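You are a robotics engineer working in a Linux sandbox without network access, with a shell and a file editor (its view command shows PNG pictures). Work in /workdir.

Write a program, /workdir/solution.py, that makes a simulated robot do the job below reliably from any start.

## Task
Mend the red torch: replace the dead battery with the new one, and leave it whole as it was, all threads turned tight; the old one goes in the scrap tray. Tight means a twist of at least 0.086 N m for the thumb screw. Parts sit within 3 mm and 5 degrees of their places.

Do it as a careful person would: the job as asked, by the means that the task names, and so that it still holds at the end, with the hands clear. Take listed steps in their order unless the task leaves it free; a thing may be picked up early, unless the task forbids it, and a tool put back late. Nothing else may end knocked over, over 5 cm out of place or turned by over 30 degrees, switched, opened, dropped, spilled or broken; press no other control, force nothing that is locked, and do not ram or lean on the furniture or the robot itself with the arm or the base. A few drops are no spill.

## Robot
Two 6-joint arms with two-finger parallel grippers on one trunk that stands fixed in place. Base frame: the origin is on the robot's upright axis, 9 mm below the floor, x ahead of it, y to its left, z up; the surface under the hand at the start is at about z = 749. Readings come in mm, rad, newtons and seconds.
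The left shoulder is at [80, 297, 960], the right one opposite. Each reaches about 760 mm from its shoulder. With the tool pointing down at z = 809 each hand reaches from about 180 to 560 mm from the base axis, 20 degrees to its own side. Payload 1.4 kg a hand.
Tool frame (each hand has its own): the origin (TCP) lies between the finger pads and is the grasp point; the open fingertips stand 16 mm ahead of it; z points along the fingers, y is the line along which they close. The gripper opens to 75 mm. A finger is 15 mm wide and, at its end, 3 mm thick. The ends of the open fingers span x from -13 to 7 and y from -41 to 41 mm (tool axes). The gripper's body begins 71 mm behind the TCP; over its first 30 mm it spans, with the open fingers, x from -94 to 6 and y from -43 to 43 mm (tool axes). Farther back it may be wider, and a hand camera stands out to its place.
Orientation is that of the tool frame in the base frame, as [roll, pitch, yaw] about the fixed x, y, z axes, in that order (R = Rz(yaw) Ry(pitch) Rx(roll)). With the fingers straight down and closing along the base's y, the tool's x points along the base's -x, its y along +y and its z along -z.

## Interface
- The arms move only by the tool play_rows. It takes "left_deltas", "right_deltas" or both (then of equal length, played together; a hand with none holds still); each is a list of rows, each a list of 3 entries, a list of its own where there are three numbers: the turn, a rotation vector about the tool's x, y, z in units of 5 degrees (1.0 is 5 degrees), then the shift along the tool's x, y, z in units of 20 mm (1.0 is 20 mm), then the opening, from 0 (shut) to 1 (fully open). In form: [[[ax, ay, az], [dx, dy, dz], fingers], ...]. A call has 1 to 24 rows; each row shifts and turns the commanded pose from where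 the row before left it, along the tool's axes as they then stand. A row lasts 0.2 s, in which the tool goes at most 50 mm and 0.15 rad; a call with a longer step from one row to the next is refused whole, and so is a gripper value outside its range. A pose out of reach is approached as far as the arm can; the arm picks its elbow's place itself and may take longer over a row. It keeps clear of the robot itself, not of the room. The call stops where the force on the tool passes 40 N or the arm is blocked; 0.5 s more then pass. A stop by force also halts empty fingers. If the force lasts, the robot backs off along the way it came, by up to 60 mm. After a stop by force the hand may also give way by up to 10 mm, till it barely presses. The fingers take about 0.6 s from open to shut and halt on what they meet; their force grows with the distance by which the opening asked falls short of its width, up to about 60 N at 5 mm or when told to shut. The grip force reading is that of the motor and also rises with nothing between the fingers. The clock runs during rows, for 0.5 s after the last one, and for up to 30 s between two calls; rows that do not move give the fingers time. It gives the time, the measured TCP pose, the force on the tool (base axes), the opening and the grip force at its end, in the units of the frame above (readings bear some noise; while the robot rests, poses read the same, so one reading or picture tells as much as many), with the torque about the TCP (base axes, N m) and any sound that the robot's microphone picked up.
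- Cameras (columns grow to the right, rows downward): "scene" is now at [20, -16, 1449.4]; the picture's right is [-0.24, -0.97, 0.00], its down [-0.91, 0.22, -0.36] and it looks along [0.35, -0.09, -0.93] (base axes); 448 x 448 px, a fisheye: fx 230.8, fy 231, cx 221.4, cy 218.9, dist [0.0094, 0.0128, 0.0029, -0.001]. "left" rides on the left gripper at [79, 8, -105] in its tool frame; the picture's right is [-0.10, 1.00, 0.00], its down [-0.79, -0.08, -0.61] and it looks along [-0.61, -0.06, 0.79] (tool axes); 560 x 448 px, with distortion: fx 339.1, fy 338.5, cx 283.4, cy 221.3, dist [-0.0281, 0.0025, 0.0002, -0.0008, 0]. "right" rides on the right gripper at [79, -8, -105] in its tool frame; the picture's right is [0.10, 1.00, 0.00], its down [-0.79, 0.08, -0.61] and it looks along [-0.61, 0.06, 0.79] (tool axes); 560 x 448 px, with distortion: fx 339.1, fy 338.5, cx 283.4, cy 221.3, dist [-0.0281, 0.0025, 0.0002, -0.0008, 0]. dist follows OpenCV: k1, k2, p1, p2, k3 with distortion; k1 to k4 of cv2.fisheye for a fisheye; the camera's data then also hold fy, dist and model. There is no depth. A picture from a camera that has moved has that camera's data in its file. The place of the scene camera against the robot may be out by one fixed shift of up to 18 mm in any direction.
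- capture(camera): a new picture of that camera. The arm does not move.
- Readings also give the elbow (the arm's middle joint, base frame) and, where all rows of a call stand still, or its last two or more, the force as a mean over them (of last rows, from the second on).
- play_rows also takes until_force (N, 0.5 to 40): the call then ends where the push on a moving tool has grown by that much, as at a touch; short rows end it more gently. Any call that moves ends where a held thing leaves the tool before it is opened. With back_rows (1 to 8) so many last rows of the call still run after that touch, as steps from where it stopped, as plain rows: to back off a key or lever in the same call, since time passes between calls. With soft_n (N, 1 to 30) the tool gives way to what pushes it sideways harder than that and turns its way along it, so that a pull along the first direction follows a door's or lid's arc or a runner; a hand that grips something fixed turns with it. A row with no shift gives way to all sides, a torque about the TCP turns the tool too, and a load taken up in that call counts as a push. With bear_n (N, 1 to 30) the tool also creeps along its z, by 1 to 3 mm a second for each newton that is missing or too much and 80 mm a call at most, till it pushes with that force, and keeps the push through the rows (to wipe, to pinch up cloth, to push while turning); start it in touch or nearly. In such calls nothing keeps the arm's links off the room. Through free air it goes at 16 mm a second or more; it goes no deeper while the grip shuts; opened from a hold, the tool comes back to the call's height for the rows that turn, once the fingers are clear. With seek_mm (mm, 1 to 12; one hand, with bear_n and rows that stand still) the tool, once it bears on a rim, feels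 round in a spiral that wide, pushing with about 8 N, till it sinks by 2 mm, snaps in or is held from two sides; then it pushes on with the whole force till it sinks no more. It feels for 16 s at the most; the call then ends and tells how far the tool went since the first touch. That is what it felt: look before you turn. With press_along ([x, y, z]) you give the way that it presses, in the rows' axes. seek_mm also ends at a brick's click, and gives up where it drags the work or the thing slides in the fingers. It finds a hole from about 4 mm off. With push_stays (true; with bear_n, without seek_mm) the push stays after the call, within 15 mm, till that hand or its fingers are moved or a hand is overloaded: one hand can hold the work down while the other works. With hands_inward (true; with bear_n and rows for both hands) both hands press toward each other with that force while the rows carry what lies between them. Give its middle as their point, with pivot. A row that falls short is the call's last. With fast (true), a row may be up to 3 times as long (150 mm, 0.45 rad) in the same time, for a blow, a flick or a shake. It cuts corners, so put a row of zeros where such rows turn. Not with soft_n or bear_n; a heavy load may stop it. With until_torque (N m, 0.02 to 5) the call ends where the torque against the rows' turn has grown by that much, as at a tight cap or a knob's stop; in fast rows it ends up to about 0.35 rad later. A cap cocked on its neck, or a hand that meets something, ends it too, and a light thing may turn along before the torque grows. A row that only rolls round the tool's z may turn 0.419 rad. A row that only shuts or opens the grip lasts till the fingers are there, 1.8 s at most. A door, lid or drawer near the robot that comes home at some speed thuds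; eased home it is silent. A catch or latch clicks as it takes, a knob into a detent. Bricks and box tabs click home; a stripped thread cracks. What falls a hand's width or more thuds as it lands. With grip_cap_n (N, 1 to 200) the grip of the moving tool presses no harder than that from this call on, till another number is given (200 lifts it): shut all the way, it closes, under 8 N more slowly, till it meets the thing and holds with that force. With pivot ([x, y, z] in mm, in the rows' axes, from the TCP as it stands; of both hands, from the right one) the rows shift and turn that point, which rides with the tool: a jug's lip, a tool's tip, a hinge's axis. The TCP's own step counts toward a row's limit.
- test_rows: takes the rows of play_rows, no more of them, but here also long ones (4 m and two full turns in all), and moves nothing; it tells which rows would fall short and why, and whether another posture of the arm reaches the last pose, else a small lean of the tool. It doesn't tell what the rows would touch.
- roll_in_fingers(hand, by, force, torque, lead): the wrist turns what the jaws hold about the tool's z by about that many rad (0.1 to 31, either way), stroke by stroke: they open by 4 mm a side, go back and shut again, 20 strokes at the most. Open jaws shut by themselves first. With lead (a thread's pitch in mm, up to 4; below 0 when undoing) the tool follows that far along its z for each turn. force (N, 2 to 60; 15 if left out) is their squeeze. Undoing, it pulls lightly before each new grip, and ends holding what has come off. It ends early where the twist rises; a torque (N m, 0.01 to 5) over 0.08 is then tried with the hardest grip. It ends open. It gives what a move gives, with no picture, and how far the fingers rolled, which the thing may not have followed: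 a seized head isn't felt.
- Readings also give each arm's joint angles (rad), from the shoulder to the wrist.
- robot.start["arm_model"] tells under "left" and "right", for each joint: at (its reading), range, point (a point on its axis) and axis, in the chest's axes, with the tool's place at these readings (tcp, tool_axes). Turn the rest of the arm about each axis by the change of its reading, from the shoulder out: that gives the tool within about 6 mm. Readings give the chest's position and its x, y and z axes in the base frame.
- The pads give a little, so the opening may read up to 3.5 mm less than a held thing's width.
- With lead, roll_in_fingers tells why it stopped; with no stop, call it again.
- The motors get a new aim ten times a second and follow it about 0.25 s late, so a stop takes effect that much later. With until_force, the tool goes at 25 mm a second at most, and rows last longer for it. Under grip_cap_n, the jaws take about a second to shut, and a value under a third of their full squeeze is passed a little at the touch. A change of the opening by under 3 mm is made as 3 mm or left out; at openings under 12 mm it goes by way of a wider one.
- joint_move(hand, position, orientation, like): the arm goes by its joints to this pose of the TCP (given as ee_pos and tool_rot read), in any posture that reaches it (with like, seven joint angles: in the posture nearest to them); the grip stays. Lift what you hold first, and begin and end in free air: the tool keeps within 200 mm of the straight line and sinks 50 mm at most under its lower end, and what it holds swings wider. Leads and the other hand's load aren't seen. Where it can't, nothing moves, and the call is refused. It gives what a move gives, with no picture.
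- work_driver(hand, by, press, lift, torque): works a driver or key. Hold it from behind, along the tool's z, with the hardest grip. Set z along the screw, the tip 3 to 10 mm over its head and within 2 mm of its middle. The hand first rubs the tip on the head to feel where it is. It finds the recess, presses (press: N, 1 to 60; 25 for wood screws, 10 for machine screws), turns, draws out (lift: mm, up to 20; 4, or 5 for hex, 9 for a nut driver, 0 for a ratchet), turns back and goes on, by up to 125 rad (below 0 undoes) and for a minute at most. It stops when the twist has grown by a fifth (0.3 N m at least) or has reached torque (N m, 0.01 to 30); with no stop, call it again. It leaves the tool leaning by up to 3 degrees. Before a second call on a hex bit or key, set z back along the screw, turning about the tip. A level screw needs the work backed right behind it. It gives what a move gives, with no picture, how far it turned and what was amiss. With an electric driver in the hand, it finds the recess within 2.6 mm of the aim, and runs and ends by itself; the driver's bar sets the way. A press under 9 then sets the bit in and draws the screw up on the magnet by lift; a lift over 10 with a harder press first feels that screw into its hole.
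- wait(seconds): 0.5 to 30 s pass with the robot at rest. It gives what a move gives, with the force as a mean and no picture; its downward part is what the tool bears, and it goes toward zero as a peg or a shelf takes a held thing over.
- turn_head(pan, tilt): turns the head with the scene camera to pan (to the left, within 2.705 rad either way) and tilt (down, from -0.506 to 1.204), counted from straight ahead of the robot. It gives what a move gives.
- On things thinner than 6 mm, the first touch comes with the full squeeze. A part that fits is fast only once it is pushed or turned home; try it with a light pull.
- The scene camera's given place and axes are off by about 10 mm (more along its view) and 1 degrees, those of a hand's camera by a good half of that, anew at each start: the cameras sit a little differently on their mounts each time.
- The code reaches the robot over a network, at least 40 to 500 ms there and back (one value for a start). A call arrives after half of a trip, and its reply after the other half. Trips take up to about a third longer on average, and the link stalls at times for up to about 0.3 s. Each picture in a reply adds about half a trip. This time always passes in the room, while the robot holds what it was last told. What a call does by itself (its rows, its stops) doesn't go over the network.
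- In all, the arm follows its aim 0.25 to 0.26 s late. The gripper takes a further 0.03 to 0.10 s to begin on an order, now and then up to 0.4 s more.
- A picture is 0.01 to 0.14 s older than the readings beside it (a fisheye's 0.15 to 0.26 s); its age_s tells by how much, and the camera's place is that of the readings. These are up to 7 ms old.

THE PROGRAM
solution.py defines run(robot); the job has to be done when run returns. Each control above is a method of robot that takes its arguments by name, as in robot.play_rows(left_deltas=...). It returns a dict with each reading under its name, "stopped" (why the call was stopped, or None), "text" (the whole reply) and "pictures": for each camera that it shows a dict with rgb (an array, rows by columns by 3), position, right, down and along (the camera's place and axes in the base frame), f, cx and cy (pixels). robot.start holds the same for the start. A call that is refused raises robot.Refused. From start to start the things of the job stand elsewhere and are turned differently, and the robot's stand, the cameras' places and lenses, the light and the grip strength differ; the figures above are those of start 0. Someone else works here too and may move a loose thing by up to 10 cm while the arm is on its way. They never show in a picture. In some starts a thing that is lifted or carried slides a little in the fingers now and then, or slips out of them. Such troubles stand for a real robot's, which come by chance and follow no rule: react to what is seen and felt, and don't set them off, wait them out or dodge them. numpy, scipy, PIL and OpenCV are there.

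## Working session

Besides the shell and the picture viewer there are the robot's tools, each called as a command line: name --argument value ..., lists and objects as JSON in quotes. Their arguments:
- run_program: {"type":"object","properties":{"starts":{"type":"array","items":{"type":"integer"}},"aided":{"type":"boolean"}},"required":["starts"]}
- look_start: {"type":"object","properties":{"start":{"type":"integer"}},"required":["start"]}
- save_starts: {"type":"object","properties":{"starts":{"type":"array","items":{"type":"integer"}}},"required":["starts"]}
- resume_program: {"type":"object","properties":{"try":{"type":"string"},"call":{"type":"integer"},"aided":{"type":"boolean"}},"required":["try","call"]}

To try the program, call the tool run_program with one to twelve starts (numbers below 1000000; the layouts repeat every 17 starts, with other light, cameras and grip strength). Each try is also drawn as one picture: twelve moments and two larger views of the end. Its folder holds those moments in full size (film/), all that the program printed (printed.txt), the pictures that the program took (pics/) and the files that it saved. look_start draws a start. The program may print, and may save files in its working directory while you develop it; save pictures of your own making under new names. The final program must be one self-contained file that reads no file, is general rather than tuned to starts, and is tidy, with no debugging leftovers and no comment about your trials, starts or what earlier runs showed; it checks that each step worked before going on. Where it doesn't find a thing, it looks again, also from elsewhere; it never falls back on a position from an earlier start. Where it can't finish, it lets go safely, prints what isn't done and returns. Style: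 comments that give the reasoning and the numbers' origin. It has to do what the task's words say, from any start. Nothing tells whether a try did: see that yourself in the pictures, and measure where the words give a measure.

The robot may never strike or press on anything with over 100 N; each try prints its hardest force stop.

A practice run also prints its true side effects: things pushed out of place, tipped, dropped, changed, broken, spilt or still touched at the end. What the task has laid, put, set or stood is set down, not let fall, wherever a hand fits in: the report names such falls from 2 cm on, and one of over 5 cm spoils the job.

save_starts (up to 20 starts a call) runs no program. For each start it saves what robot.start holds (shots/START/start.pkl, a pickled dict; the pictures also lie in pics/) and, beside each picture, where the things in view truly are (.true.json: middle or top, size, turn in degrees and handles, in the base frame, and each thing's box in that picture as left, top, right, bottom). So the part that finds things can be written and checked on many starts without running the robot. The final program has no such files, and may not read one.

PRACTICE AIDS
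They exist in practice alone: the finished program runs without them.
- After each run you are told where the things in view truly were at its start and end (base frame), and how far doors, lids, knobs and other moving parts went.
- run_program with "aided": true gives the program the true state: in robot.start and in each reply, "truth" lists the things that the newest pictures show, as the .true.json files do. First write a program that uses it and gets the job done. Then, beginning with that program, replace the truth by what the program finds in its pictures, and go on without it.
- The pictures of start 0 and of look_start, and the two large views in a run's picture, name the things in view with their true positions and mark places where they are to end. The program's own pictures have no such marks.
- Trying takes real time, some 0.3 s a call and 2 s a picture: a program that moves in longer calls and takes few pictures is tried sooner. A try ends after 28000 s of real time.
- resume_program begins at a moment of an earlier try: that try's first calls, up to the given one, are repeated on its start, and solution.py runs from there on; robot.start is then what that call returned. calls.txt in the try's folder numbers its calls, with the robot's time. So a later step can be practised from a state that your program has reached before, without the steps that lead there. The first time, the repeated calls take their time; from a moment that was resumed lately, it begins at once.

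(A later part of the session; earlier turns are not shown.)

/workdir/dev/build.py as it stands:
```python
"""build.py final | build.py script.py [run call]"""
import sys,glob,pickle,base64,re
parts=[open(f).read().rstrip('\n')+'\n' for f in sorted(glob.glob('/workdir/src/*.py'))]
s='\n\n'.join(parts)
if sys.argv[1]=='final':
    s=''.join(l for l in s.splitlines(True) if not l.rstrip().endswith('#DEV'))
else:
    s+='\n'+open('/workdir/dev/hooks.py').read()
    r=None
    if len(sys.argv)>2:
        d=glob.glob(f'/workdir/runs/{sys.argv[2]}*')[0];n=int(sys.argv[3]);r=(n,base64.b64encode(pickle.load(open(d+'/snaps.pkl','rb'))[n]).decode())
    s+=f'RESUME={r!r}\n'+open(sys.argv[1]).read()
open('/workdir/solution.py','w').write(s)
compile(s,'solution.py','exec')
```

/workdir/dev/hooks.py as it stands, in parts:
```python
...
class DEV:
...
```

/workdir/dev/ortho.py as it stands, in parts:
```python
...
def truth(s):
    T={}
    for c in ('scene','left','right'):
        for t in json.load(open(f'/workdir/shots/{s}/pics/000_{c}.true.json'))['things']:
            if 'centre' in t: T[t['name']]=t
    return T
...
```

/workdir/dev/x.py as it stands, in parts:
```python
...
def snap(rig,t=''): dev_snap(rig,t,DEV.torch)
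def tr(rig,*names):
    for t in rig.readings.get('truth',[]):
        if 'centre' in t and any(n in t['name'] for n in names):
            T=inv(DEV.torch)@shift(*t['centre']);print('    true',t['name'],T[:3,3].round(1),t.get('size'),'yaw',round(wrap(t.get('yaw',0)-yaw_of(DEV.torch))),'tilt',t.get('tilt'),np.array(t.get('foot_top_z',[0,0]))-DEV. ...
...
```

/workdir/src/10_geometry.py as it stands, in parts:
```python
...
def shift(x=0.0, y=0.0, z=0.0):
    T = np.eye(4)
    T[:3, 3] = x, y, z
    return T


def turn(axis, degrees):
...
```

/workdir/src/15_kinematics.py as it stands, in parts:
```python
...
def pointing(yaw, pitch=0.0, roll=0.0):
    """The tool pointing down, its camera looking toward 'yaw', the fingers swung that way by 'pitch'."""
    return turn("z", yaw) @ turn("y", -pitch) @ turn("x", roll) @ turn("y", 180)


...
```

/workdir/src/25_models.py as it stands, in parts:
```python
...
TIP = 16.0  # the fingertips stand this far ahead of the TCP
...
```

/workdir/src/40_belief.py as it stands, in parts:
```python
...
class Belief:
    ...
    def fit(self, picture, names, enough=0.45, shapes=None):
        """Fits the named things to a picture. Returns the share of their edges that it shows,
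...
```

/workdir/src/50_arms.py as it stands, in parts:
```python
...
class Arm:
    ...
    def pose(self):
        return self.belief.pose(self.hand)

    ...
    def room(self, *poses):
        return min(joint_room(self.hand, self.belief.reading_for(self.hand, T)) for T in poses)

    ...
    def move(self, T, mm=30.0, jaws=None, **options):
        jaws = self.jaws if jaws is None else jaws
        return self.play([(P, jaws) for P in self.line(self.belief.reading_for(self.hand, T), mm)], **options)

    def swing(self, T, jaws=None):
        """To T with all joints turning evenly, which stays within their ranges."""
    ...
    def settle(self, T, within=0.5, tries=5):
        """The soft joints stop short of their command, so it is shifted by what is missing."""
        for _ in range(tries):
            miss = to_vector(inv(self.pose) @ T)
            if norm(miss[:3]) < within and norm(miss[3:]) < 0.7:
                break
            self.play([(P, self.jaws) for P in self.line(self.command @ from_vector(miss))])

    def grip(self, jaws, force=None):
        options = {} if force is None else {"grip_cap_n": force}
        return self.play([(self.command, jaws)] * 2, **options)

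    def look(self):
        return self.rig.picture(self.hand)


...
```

View /workdir/dev/m.png

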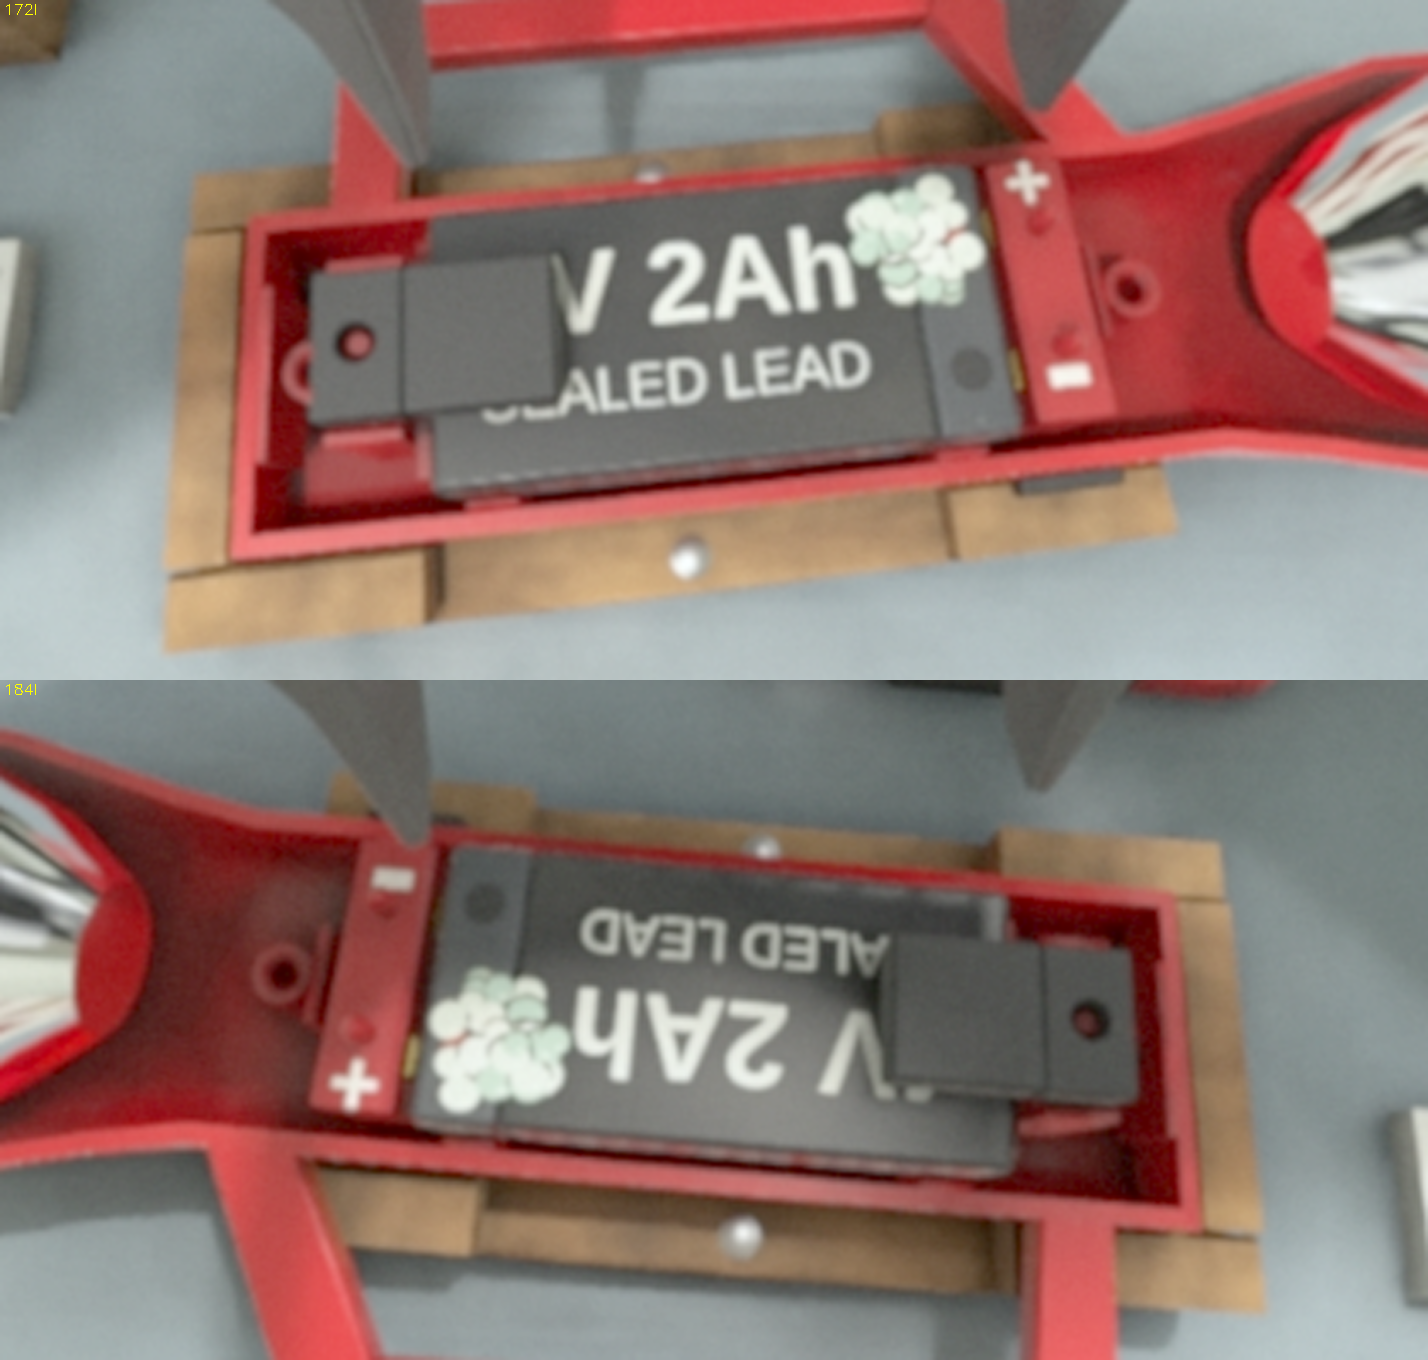

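```bash
cd /workdir && cat dev/x0.py > dev/x.py; cat >> dev/x.py <<'E'
def main(rig,b,L,R):
    C=lambda h,p=0: b.pose('body')@shift(-39,0,h)@pointing(0,p)@shift(-5.8,0,-TIP)
    L.grip(45);L.move(C(-22),4,jaws=45);L.look()
    L.grip(0,200);L.look();snap(rig,'gripped')
    for p in range(2,16,2):
        r=L.move(C(-22,p))
        if p%4==0 or r.get('heard'): L.look();tr(rig,'body','dead')
        if r.get('heard') or r['stopped']: break
    L.move(C(0,0),4);L.look();tr(rig,'body','dead');snap(rig,'rocked')
    for h in (6,12,18,24):
        L.move(C(h),3);L.look();tr(rig,'dead','body')
        if DEV.truth['torch body']['centre'][2]>788: return
    L.move(C(65));L.look();snap(rig,'battery out')
E
python3 dev/build.py dev/x.py 018 222
```

```text
(no output)
```

resume_program --try "runs/018_start0" --call 222 --aided true

```text
start 0: the program ran to its end; ended at 408 s after 23 calls; force stops 0; side effects: wt dead is still touched; picture: runs/019_start0/film.png
truly, at the start (base frame, mm): new battery middle [600.0, -52.0, 764.0], turned -117.0 degrees; case cover middle [442.0, 164.0, 809.0], turned -51.0 degrees; grip clip middle [456.0, 222.0, 793.0], turned -51.0 degrees; thumb screw middle [366.0, 234.0, 808.0], turned -51.0 degrees; scrap tray top [459.0, -76.0, 753.0], turned -51.0 degrees; torch body middle [442.0, 164.0, 786.0], turned -51.0 degrees; scrap tray middle [459.0, -76.0, 762.0], turned -51.0 degrees; leaflet middle [694.0, 335.0, 882.0], turned -57.0 degrees; brown mailer right lid wing middle [196.0, 575.0, 751.0], turned to 0.0 degrees (shut 90.0, open 0.0)
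truly, at the end (base frame, mm): new battery middle [600.0, -52.0, 764.0], turned -117.0 degrees; side lamp middle [323.0, 319.0, 754.0], turned -52.0 degrees; case cover middle [287.0, 112.0, 769.0], turned -51.0 degrees; battery keeper middle [275.0, 282.0, 755.0], turned -50.0 degrees; grip clip middle [302.0, 169.0, 760.0], turned -51.0 degrees; thumb screw middle [302.0, 72.0, 772.0], turned 5.0 degrees; dead battery middle [410.0, 179.0, 797.0], turned -51.0 degrees; scrap tray top [459.0, -76.0, 753.0], turned -51.0 degrees; torch body middle [441.0, 163.0, 790.0], turned -51.0 degrees; scrap tray middle [459.0, -76.0, 762.0], turned -51.0 degrees; leaflet middle [694.0, 335.0, 882.0], turned -57.0 degrees; brown mailer right back ear middle [137.0, 517.0, 751.0], turned to 0.0 degrees (shut 90.0, open 0.0)
truly, parts that move: brown mailer right lid wing turns from 90 (shut) to 0 (open) degrees: 0 at the start, 0 to 0 on the way, 0 at the end; brown mailer back wall turns from 90 (shut) to 0 (open) degrees: -0 at the start, -0 to -0 on the way, -0 at the end; brown mailer front wall turns from 90 (shut) to 0 (open) degrees: 0 at the start, 0 to 0 on the way, 0 at the end; brown mailer lid turns from 90 (shut) to 0 (open) degrees: -0 at the start, -0 to -0 on the way, -0 at the end; brown mailer right back ear turns from 90 (shut) to 0 (open) degrees: 0 at the start, 0 to 0 on the way, 0 at the end
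[1.4 2.1 19.6] F[2 -0 8] M[0.16 0.15 -0.05] o43.6 g60.2 
== SNAP 227 gripped
228 t393/24 L1  p[-29.8 1.8 53.0] r[-0.3 1.7 0.9] lag[1.6 1.5 19.4] F[2 -1 9] M[-0.02 0.46 0.05] o43.6 g59.8 
229 t394/26 L1  p[-30.5 1.9 53.6] r[-0.4 3.8 0.7] lag[1.5 1.6 19.9] F[5 1 11] M[-0.12 0.59 0.06] o43.6 g59.8 
    true dead battery [-30.5   0.6  39. ] [94.0, 44.0, 30.0] yaw 0 tilt 1 [23. 55.]
    true torch body [ 2.  15.4 37. ] [228.0, 107.0, 72.0] yaw 0 tilt 0 [ 1. 73.]
231 t396/28 L1  p[-30.9 1.7 53.8] r[-0.4 5.5 0.6] lag[1.6 1.4 19.9] F[4 1 10] M[-0.10 0.48 0.00] o43.6 g59.6 
232 t396/29 L1  p[-31.3 1.6 53.9] r[-0.4 7.5 0.7] lag[1.8 1.3 19.9] F[2 -0 11] M[-0.17 0.59 0.00] o43.6 g60.5 
    true dead battery [-30.5   0.6  40. ] [94.0, 44.0, 30.0] yaw 1 tilt 2 [23. 56.]
    true torch body [ 2.  15.4 37. ] [228.0, 107.0, 72.0] yaw 0 tilt 0 [ 1. 73.]
234 t398/31 L1  p[-31.7 1.6 54.2] r[-0.3 9.8 0.4] lag[2.0 1.3 20.2] F[4 -0 12] M[-0.07 0.80 -0.04] o43.6 g59.7 
235 t399/33 L1  p[-32.0 1.6 54.2] r[-0.2 11.7 0.2] lag[2.3 1.2 20.1] F[1 -0 13] M[-0.14 0.68 0.04] o43.6 g60.3 
    true dead battery [-30.5   0.6  41. ] [94.0, 44.0, 30.0] yaw 1 tilt 3 [23. 58.]
    true torch body [ 2.  15.4 37. ] [228.0, 107.0, 72.0] yaw 1 tilt 0 [ 1. 73.]
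237 t400/35 L1  p[-32.3 1.6 54.4] r[-0.2 14.1 0.3] lag[2.6 1.2 20.2] F[2 -1 13] M[-0.09 0.67 0.05] o43.6 g59.8 
238 t402/38 L6  p[-26.0 1.2 59.1] r[-0.4 1.7 -1.2] lag[5.0 0.8 3.9] F[-7 -3 2] M[-0.09 -0.60 -0.15] o43.6 g60.3 
    true dead battery [-27.1   1.7  45. ] [94.0, 44.0, 30.0] yaw 0 tilt 7 [24. 66.]
    true torch body [ 4.8 15.7 38. ] [228.0, 107.0, 72.0] yaw 0 tilt 1 [ 0. 77.]
== SNAP 239 rocked
240 t404/41 L3  p[-25.8 1.0 60.0] r[-0.3 1.7 -1.2] lag[5.3 0.5 -1.2] F[1 2 -2] M[-0.07 -0.43 -0.07] o43.6 g60.1 
    true dead battery [-27.1   1.7  45. ] [94.0, 44.0, 30.0] yaw 0 tilt 7 [24. 66.]
    true torch body [ 4.8 15.7 38. ] [228.0, 107.0, 72.0] yaw 0 tilt 1 [ 0. 77.]
242 t406/44 L3  p[-26.9 0.6 61.1] r[-0.3 1.3 -1.1] lag[4.2 0.0 -6.3] F[-0 0 -1] M[-0.04 -0.32 -0.05] o43.6 g59.7 
    true dead battery [-27.7   0.9  46. ] [94.0, 44.0, 30.0] yaw 0 tilt 8 [24. 67.]
    true torch body [ 4.2 14.9 39. ] [228.0, 107.0, 72.0] yaw 0 tilt 2 [ 0. 78.]
244 t407/47 L3  p[-30.1 -0.5 63.9] r[-0.3 0.3 -1.4] lag[1.0 -1.2 -9.5] F[-0 0 -4] M[-0.05 -0.20 -0.01] o43.6 g60.0 
    true dead battery [-31.8  -0.9  48. ] [94.0, 44.0, 30.0] yaw 0 tilt 9 [26. 71.]
    true torch body [ 0.1 13.1 41. ] [228.0, 107.0, 72.0] yaw 0 tilt 3 [-1. 83.]
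== SNAP 245 end
```

```bash
cd /workdir && head -5 runs/019_start0/printed.txt; cat dev/x0.py > dev/x.py; cat >> dev/x.py <<'E'
def main(rig,b,L,R):
    H=lambda h,back=0: b.pose('body')@shift(25,-17,14+h)@pointing(100,58)@turn('z',90)@shift(0,0,-TIP-back)
    print(R.room(H(30,50)),R.room(H(0)),R.room(H(-40)))
    R.swing(H(40,60),0);pic=R.look();b.fit(pic,['body','cradle'])
    R.move(H(12));pic=R.look();b.fit(pic,['body','cradle']);R.settle(H(6),1,2);R.look();L.look()
    R.move(H(-30),5);R.look();snap(rig,'held')
    C=lambda h,p=0: b.pose('body')@shift(-33,0,h)@pointing(0,p)@shift(0,0,-TIP)
    for h in range(5,65,5):
        L.move(C(h),3)
        if h%10==0: L.look();tr(rig,'dead','body')
        if DEV.truth['torch body']['centre'][2]>790: return
    snap(rig,'battery out')
E
sed -i "s/DEV.truth\['torch body'\]\['centre'\]\[2\]>790/DEV.truth.get('torch body',{'centre':[0,0,0]})['centre'][2]>790/" dev/x.py; python3 dev/build.py dev/x.py 018 222
```

```text
223 t388/16 L2  p[-31.2 0.8 56.1] r[-0.4 -0.1 -0.9] lag[-0.6 -0.1 -1.2] F[-1 -0 0] M[-0.03 0.05 0.03] o45.2 g0.0 
224 t390/19 L7  p[-28.8 1.5 53.4] r[-0.4 0.5 0.0] lag[2.0 1.2 20.1] F[4 2 8] M[0.13 0.09 -0.01] o45.0 g0.0 
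226 t392/22 L2 grip_cap_n=200 p[-29.5 2.3 52.9] r[-0.3 0.3 0.4] lag[1.4 2.1 19.6] F[2 -0 8] M[0.16 0.15 -0.05] o43.6 g60.2 
== SNAP 227 gripped
228 t393/24 L1  p[-29.8 1.8 53.0] r[-0.3 1.7 0.9] lag[1.6 1.5 19.4] F[2 -1 9] M[-0.02 0.46 0.05] o43.6 g59.8 
```

resume_program --try "runs/018_start0" --call 222 --aided true

```text
start 0: the program ran to its end; ended at 414 s after 28 calls; force stops 0; side effects: wt case is still touched; wt dead is still touched; picture: runs/020_start0/film.png
truly, at the start (base frame, mm): new battery middle [600.0, -52.0, 764.0], turned -117.0 degrees; case cover middle [442.0, 164.0, 809.0], turned -51.0 degrees; grip clip middle [456.0, 222.0, 793.0], turned -51.0 degrees; thumb screw middle [366.0, 234.0, 808.0], turned -51.0 degrees; scrap tray top [459.0, -76.0, 753.0], turned -51.0 degrees; torch body middle [442.0, 164.0, 786.0], turned -51.0 degrees; scrap tray middle [459.0, -76.0, 762.0], turned -51.0 degrees; leaflet middle [694.0, 335.0, 882.0], turned -57.0 degrees; brown mailer right lid wing middle [196.0, 575.0, 751.0], turned to 0.0 degrees (shut 90.0, open 0.0)
truly, at the end (base frame, mm): new battery middle [600.0, -52.0, 764.0], turned -117.0 degrees; side lamp middle [323.0, 319.0, 754.0], turned -52.0 degrees; case cover middle [287.0, 112.0, 769.0], turned -51.0 degrees; battery keeper middle [275.0, 282.0, 755.0], turned -50.0 degrees; grip clip middle [302.0, 169.0, 760.0], turned -51.0 degrees; thumb screw middle [302.0, 72.0, 772.0], turned 5.0 degrees; dead battery middle [410.0, 180.0, 837.0], turned -51.0 degrees; torch body middle [442.0, 165.0, 786.0], turned -51.0 degrees; scrap tray middle [459.0, -76.0, 762.0], turned -51.0 degrees; leaflet middle [694.0, 335.0, 882.0], turned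 -57.0 degrees; brown mailer right back ear middle [137.0, 517.0, 751.0], turned to 0.0 degrees (shut 90.0, open 0.0)
truly, parts that move: brown mailer right lid wing turns from 90 (shut) to 0 (open) degrees: 0 at the start, 0 to 0 on the way, 0 at the end; brown mailer right back ear turns from 90 (shut) to 0 (open) degrees: 0 at the start, 0 to 0 on the way, 0 at the end
1] r[11.1 -1.0 61.3] lag[-3.2 4.7 27.8] F[2 -7 8] M[0.07 -0.07 -0.05] o0.0 g45.4 
== SNAP 232 held
233 t399/19 L2  p[-31.1 0.4 56.3] r[-0.4 -0.1 -0.8] lag[-0.2 -0.2 -4.2] F[-0 0 -2] M[0.02 -0.03 -0.00] o43.6 g35.9 
234 t400/20 L2  p[-31.9 0.6 56.6] r[-0.3 -0.2 -0.8] lag[-1.0 -0.1 -8.9] F[0 0 -4] M[0.07 -0.07 -0.02] o43.6 g36.1 
    true dead battery [-30.5   0.6  38. ] [94.0, 44.0, 30.0] yaw 0 tilt 0 [23. 54.]
    true torch body [ 2.  15.4 37. ] [228.0, 107.0, 72.0] yaw 0 tilt 0 [ 1. 73.]
236 t402/23 L2  p[-31.4 -0.2 57.5] r[-0.4 -0.3 -0.9] lag[-0.4 -0.9 -13.0] F[1 1 -5] M[0.05 0.03 -0.06] o43.6 g36.0 
237 t403/25 L2  p[-32.2 1.0 59.6] r[-0.3 -0.5 -1.0] lag[-1.2 0.2 -15.9] F[0 0 -7] M[0.07 -0.02 0.04] o43.6 g36.2 
    true dead battery [-30.5   0.6  41. ] [94.0, 44.0, 30.0] yaw 0 tilt 0 [26. 56.]
    true torch body [ 2.  15.4 38. ] [228.0, 107.0, 72.0] yaw 0 tilt 2 [-1. 77.]
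239 t404/27 L2  p[-32.2 1.1 62.3] r[-0.3 -0.7 -1.1] lag[-1.3 0.2 -18.3] F[1 1 -7] M[0.01 -0.06 0.07] o43.6 g36.2 
240 t405/29 L2  p[-33.2 0.5 70.9] r[-0.3 -0.9 -1.2] lag[-2.3 -0.4 -14.7] F[-0 1 -5] M[0.03 0.01 0.02] o43.6 g36.3 
    true dead battery [-31.9   0.5  52. ] [94.0, 44.0, 30.0] yaw 0 tilt 1 [37. 68.]
    true torch body [ 0.6 15.3 37. ] [228.0, 107.0, 72.0] yaw 0 tilt 0 [ 1. 73.]
242 t407/32 L2  p[-34.1 0.6 81.6] r[-0.3 -0.8 -1.1] lag[-3.2 -0.4 -8.9] F[-4 -3 -3] M[0.03 -0.03 0.01] o43.6 g36.5 
243 t408/35 L2  p[-34.6 0.1 85.4] r[-0.3 -0.9 -1.3] lag[-3.7 -0.9 -10.1] F[-4 -2 -3] M[0.06 -0.02 0.02] o43.6 g35.9 
    true dead battery [-34.   -0.4  68. ] [94.0, 44.0, 30.0] yaw 0 tilt 1 [52. 84.]
    true torch body [-0.1 15.9 37. ] [228.0, 107.0, 72.0] yaw 0 tilt 0 [ 1. 73.]
245 t410/37 L2  p[-33.6 0.8 91.6] r[-0.3 -0.9 -1.1] lag[-2.7 -0.3 -8.9] F[-2 -0 -4] M[0.03 -0.01 0.04] o43.6 g36.4 
246 t411/39 L2  p[-32.6 1.2 95.3] r[-0.3 -0.8 -1.1] lag[-1.7 0.0 -10.2] F[1 0 -3] M[0.06 -0.00 0.02] o43.6 g35.7 
    true dead battery [-31.9   0.5  77. ] [94.0, 44.0, 30.0] yaw 0 tilt 1 [62. 93.]
    true torch body [-0.8 15.1 37. ] [228.0, 107.0, 72.0] yaw 0 tilt 0 [ 1. 73.]
248 t412/42 L2  p[-32.9 1.3 100.9] r[-0.3 -0.9 -1.1] lag[-2.0 0.1 -9.6] F[-3 -3 -4] M[0.08 -0.03 -0.02] o43.6 g36.4 
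249 t413/44 L2  p[-33.0 0.7 106.3] r[-0.3 -0.8 -1.1] lag[-2.1 -0.6 -9.2] F[0 0 -4] M[0.02 -0.01 0.01] o43.6 g35.7 
    true dead battery [-32.6  -0.3  88. ] [94.0, 44.0, 30.0] yaw 0 tilt 1 [ 72. 104.]
    true torch body [-0.8 15.1 37. ] [228.0, 107.0, 72.0] yaw 0 tilt 0 [ 1. 73.]
== SNAP 250 battery out
```

```bash
cd /workdir; head -9 runs/020_start0/printed.txt | cut -c1-190; python3 dev/pics.py 020 -c 3 -s 0.8
```

```text
31.980432519197805 31.56385349603312 31.563611135890753
223 t390/4 R13  p[42.6 -81.1 134.0] r[8.9 -0.1 56.7] lag[4.9 -1.6 -0.7] F[2 1 3] M[-0.07 0.04 0.06] o0.0 g45.8 
   fit r 0.56 z2.1 body 0.29/105 [  2.    0.4 -12.8  -3.2  -0.8  -0.9]; cradle 0.90/107 [  2.    0.3 -12.9  -3.1  -0.8  -0.9]
225 t392/7 R3  p[32.8 -35.5 76.4] r[9.3 -0.2 56.9] lag[3.4 -5.5 2.1] F[-0 -5 4] M[-0.03 -0.04 0.03] o0.0 g46.2 
   fit r 0.67 z3.0 body 0.26/99 [ 0.4 -2.5  3.4  0.6  1.4  0.8]; cradle 0.96/182 [ 0.4 -2.5  3.5  0.6  1.4  0.7]
227 t393/10 R1  p[29.2 -32.3 65.3] r[9.6 0.2 56.6] lag[3.3 -7.6 -0.9] F[0 -1 4] M[-0.10 -0.07 -0.04] o0.0 g45.7 
228 t394/11 R1  p[29.1 -28.3 69.3] r[9.7 0.2 57.3] lag[3.0 -5.7 0.1] F[-0 1 -2] M[-0.04 -0.00 -0.03] o0.0 g46.5 
231 t397/16 R8  p[26.2 -26.3 60.1] r[11.1 -1.0 61.3] lag[-3.2 4.7 27.8] F[2 -7 8] M[0.07 -0.07 -0.05] o0.0 g45.4 
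== SNAP 232 held
['224r', '226r', '229r', '230l', '232r', '235l', '238l', '241l', '244l', '247l', '250l']
```

View /workdir/dev/m.png

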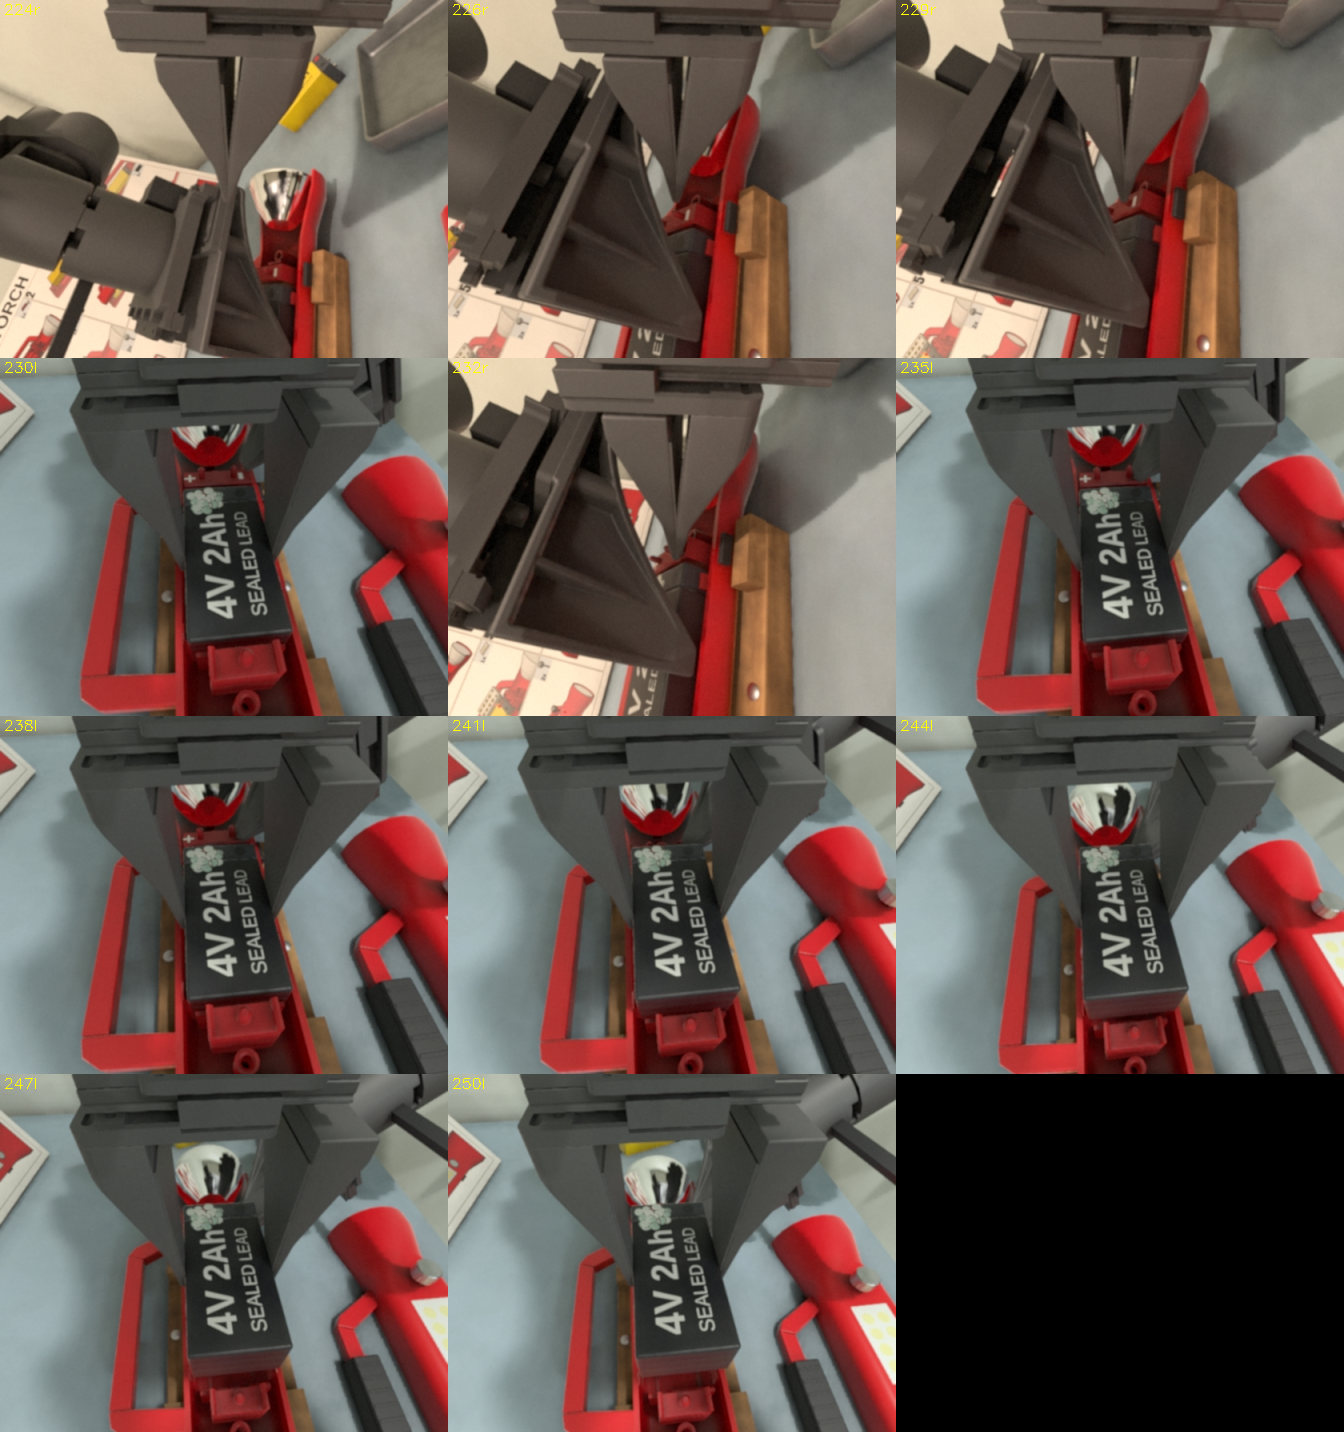

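```bash
cd /workdir && ls . src dev && wc -l src/* dev/*.py && cat src/00* src/10_geometry.py src/15_kinematics.py src/20_shapes.py 2>/dev/null
```

```text
.:
dev
pics
runs
shots
solution.py
src
start0

dev:
ba.py
build.py
cmdchk.py
f0.py
fit_grip.py
fit_torch.py
grid.py
grip.json
hooks.py
kin0.py
kin1.py
kin2.py
lag.py
lib0.py
lib1.py
list.py
m.png
m2.png
m_left0.png
m_left1.png
m_right0.png
m_right1.png
m_scene0.png
m_scene1.png
models.py
mont.py
ortho.py
ov0.py
pics.py
torch.json
txt.py
x.py
x0.py

src:
10_geometry.py
15_kinematics.py
20_shapes.py
25_models.py
30_pictures.py
40_belief.py
50_arms.py
   75 src/10_geometry.py
   59 src/15_kinematics.py
   92 src/20_shapes.py
   70 src/25_models.py
  184 src/30_pictures.py
  187 src/40_belief.py
  132 src/50_arms.py
  113 dev/ba.py
   14 dev/build.py
   14 dev/cmdchk.py
   22 dev/f0.py
   42 dev/fit_grip.py
   20 dev/fit_torch.py
   15 dev/grid.py
   57 dev/hooks.py
   32 dev/kin0.py
    7 dev/kin1.py
   40 dev/kin2.py
   15 dev/lag.py
   38 dev/lib0.py
   72 dev/lib1.py
   15 dev/list.py
   38 dev/models.py
   17 dev/mont.py
   24 dev/ortho.py
   21 dev/ov0.py
   17 dev/pics.py
    7 dev/txt.py
   62 dev/x.py
   50 dev/x0.py
 1551 total
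import functools
import itertools

import cv2
import numpy as np
from scipy.spatial import ConvexHull
from scipy.spatial.transform import Rotation

# ---------------------------------------------------------------------------------------------
# Poses are 4 x 4 matrices, lengths are mm, angles are degrees unless a name says otherwise.
# ---------------------------------------------------------------------------------------------

DEG = np.pi / 180
UP = np.array([0.0, 0.0, 1.0])


def shift(x=0.0, y=0.0, z=0.0):
    T = np.eye(4)
    T[:3, 3] = x, y, z
    return T


def turn(axis, degrees):
    i, j = {"x": (1, 2), "y": (2, 0), "z": (0, 1)}[axis]
    T = np.eye(4)
    T[i, i] = T[j, j] = np.cos(degrees * DEG)
    T[j, i] = np.sin(degrees * DEG)
    T[i, j] = -T[j, i]
    return T


def inv(T):
    out = np.eye(4)
    out[:3, :3] = T[:3, :3].T
    out[:3, 3] = -T[:3, :3].T @ T[:3, 3]
    return out


def from_vector(v):
    """The pose of six numbers: a shift in mm and a rotation vector in degrees."""
    T = shift(*v[:3])
    T[:3, :3] = cv2.Rodrigues(np.asarray(v[3:6], float) * DEG)[0]
    return T


def to_vector(T):
    return np.r_[T[:3, 3], Rotation.from_matrix(T[:3, :3]).as_rotvec() / DEG]


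def apply(T, points):
    return np.asarray(points, float) @ T[:3, :3].T + T[:3, 3]


def yaw_of(T):
    return np.arctan2(T[1, 0], T[0, 0]) / DEG


def lean_of(T):
    return np.arccos(np.clip(T[2, 2], -1, 1)) / DEG


def wrap(degrees):
    return (degrees + 180) % 360 - 180


def norm(v):
    return np.linalg.norm(v, axis=-1)


def unit(v):
    return v / (norm(v)[..., None] + 1e-12)


def ramp(v, zero, one):
    return np.clip((v - zero) / (one - zero), 0, 1)
# ---------------------------------------------------------------------------------------------
# Arm kinematics. Link lengths and joint ranges are those of robot.start["arm_model"].
# ---------------------------------------------------------------------------------------------

SIDE = {"left": 1, "right": -1}
WRIST = np.array([-44.0, 0.0, -166.33])  # where the last two axes meet, in the tool frame
UPPER_ARM, FOREARM, FOREARM_BEND = 264.0, np.hypot(245, 60), np.arctan2(60, 245) / DEG
# The elbow's lower limit is where the arm is straight.
JOINT_LOW = np.array([-148, -88, FOREARM_BEND, -88, 2, -118])
JOINT_HIGH = np.array([173, 118, 175, 88, 178, 118])
FULL_OPENING = 75.0


def shoulder(hand):
    return np.array([60.0, 300.0 * SIDE[hand], 960.0])


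def pointing(yaw, pitch=0.0, roll=0.0):
    """The tool pointing down, its camera looking toward 'yaw', the fingers swung that way by 'pitch'."""
    return turn("z", yaw) @ turn("y", -pitch) @ turn("x", roll) @ turn("y", 180)


def forward(hand, q):
    """The tool pose at joint angles q, and a point on each joint's axis and its direction."""
    s = SIDE[hand]
    chain = ((shoulder(hand), "z", -s, 0), ((20, 0, 0), "y", 1, 0), ((0, 0, UPPER_ARM), "y", 1, 90),
             ((245, 0, 60), "y", 1, 90), ((0, 0, -74), "x", s, 90), ((0, 0, 0), "z", s, 0))
    T, points, axes = np.eye(4), [], []
    for (link, axis, sign, zero), angle in zip(chain, q):
        T = T @ shift(*link) @ turn(axis, sign * (angle - zero))
        points.append(T[:3, 3])
        axes.append(sign * T[:3, "xyz".index(axis)])
    return T @ shift(*WRIST) @ turn("y", 180), np.array(points), np.array(axes)


def inverse(hand, T):
    """Joint angles for a tool pose. Out of reach, the elbow's angle lies below its limit."""
    s = SIDE[hand]
    wrist = apply(T, WRIST) - shoulder(hand)
    azimuth = np.arctan2(wrist[1], wrist[0]) / DEG
    R = turn("z", -azimuth) @ T @ turn("y", 180)
    pitch = np.arctan2(R[0, 2], R[2, 2])
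    swing, roll = -np.arcsin(np.clip(R[1, 2], -1, 1)), np.arctan2(R[1, 0], R[1, 1])
    out, up = norm(wrist[:2]) - 20 + 74 * np.sin(pitch), wrist[2] + 74 * np.cos(pitch)
    c = (out ** 2 + up ** 2 - UPPER_ARM ** 2 - FOREARM ** 2) / (2 * UPPER_ARM * FOREARM)
    bend = np.arccos(np.clip(c, -1, 1))
    q1 = (np.arctan2(out, up) - np.arctan2(FOREARM * np.sin(bend), UPPER_ARM + FOREARM * np.cos(bend))) / DEG
    q2 = bend / DEG + FOREARM_BEND
    return np.array([-s * azimuth, q1, q2 - 100 * max(c - 1, 0), pitch / DEG + 180 - q1 - q2,
                     90 + s * swing / DEG, s * roll / DEG])


def joint_room(hand, T):
    """Degrees left to the nearest joint limit. Near full stretch the elbow turns a long way for
    each mm, so there it counts less."""
    q = inverse(hand, T)
    low = q - JOINT_LOW
    low[2] = (low[2] - 14) / 2
    return min(low.min(), (JOINT_HIGH - q).min())
# ---------------------------------------------------------------------------------------------
# Shapes: every thing is a union of coloured convex solids, so its outline can be predicted
# for any camera and fitted to the edges of a picture.
# ---------------------------------------------------------------------------------------------

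ANY, RED, DARK, PALE, METAL, YELLOW, WOOD, SHADE, UNSURE = range(9)


class Solid:
    """The convex hull of some points. 'outline' and 'creases' weigh its two kinds of edge in a
    fit; with both at 0 it only hides what lies behind it."""

    def __init__(self, points, colour, outline=1.0, creases=0.0):
        self.points = np.asarray(points, float)
        self.colour, self.outline, self.creases = colour, outline, creases


def box(xs, ys, zs, *style):
    return Solid(list(itertools.product(xs, ys, zs)), *style)


def ring(radius, corners=24):
    a = (np.arange(corners) + 0.5) * 2 * np.pi / corners
    # The corners stand out a little, so that the polygon straddles the circle.
    return radius * (1 + (np.pi / corners) ** 2 / 3) * np.c_[np.cos(a), np.sin(a)]


def post(x, y, radius, zs, *style, corners=24):
    return Solid([(x + u, y + v, z) for z in zs for u, v in ring(radius, corners)], *style)


def prism(outline, zs, *style):
    return Solid([(x, y, z) for z in zs for x, y in outline], *style)


class Shape:
    def __init__(self, solids):
        self.solids = solids
        self.points = np.vstack([s.points for s in solids])
        planes, edges, self.first = [], [], []
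        point_count = 0
        for k, solid in enumerate(solids):
            hull = ConvexHull(solid.points)
            # The hull comes in triangles; those in one plane make one face.
            equations = hull.equations * [1, 1, 1, 0.01]
            same = norm(equations[:, None] - equations[None]) < 1e-4
            kept, face = np.unique(same.argmax(1), return_inverse=True)
            face = face + len(planes)
            self.first.append(len(planes))
            planes.extend(hull.equations[kept])
            for a, (corners, neighbours) in enumerate(zip(hull.simplices, hull.neighbors)):
                for c, b in enumerate(neighbours):
                    if face[a] < face[b]:
                        edges.append((*(np.delete(corners, c) + point_count), face[a], face[b], k))
            point_count += len(solid.points)
        self.planes, self.edges = np.array(planes), np.array(edges)
        self.first.append(len(planes))
        self.colour, self.outline, self.creases = (
            np.array([getattr(s, key) for s in solids]) for key in ("colour", "outline", "creases"))
        self.middle = np.array([(s.points.min(0) + s.points.max(0)) / 2 for s in solids])
        self.radius = np.array([norm(s.points - m).max() for s, m in zip(solids, self.middle)])

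    def cast(self, origin, rays):
        """Distance, colour and face normal where each unit ray first meets the shape."""
        distance = np.full(len(rays), np.inf)
        colour = np.full(len(rays), ANY)
        normal = np.zeros((len(rays), 3))
        to_middle = self.middle - origin
        near = norm(to_middle) ** 2 - (rays @ to_middle.T) ** 2 < self.radius ** 2
        for k in np.flatnonzero(near.any(0)):
            which = np.flatnonzero(near[:, k])
            planes = self.planes[self.first[k]:self.first[k + 1]]
            slope = rays[which] @ planes[:, :3].T + 1e-12
            t = -(planes[:, :3] @ origin + planes[:, 3]) / slope
            entries = np.where(slope < 0, t, -np.inf)
            enter, leave = entries.max(1), np.where(slope > 0, t, np.inf).min(1)
            hit = (enter < leave) & (enter > 0) & (enter < distance[which])
            distance[which[hit]], colour[which[hit]] = enter[hit], self.colour[k]
            normal[which[hit]] = planes[entries[hit].argmax(1), :3]
        return distance, colour, normal


def cast(scene, rays):
    """Shape.cast for a list of (shape, its pose in the camera frame)."""
    distance = np.full(len(rays), np.inf)
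    colour = np.full(len(rays), ANY)
    normal = np.zeros((len(rays), 3))
    for shape, T in scene:
        d, c, n = shape.cast(inv(T)[:3, 3], rays @ T[:3, :3])
        nearer = d < distance
        distance[nearer], colour[nearer], normal[nearer] = d[nearer], c[nearer], n[nearer] @ T[:3, :3].T
    return distance, colour, normal
```

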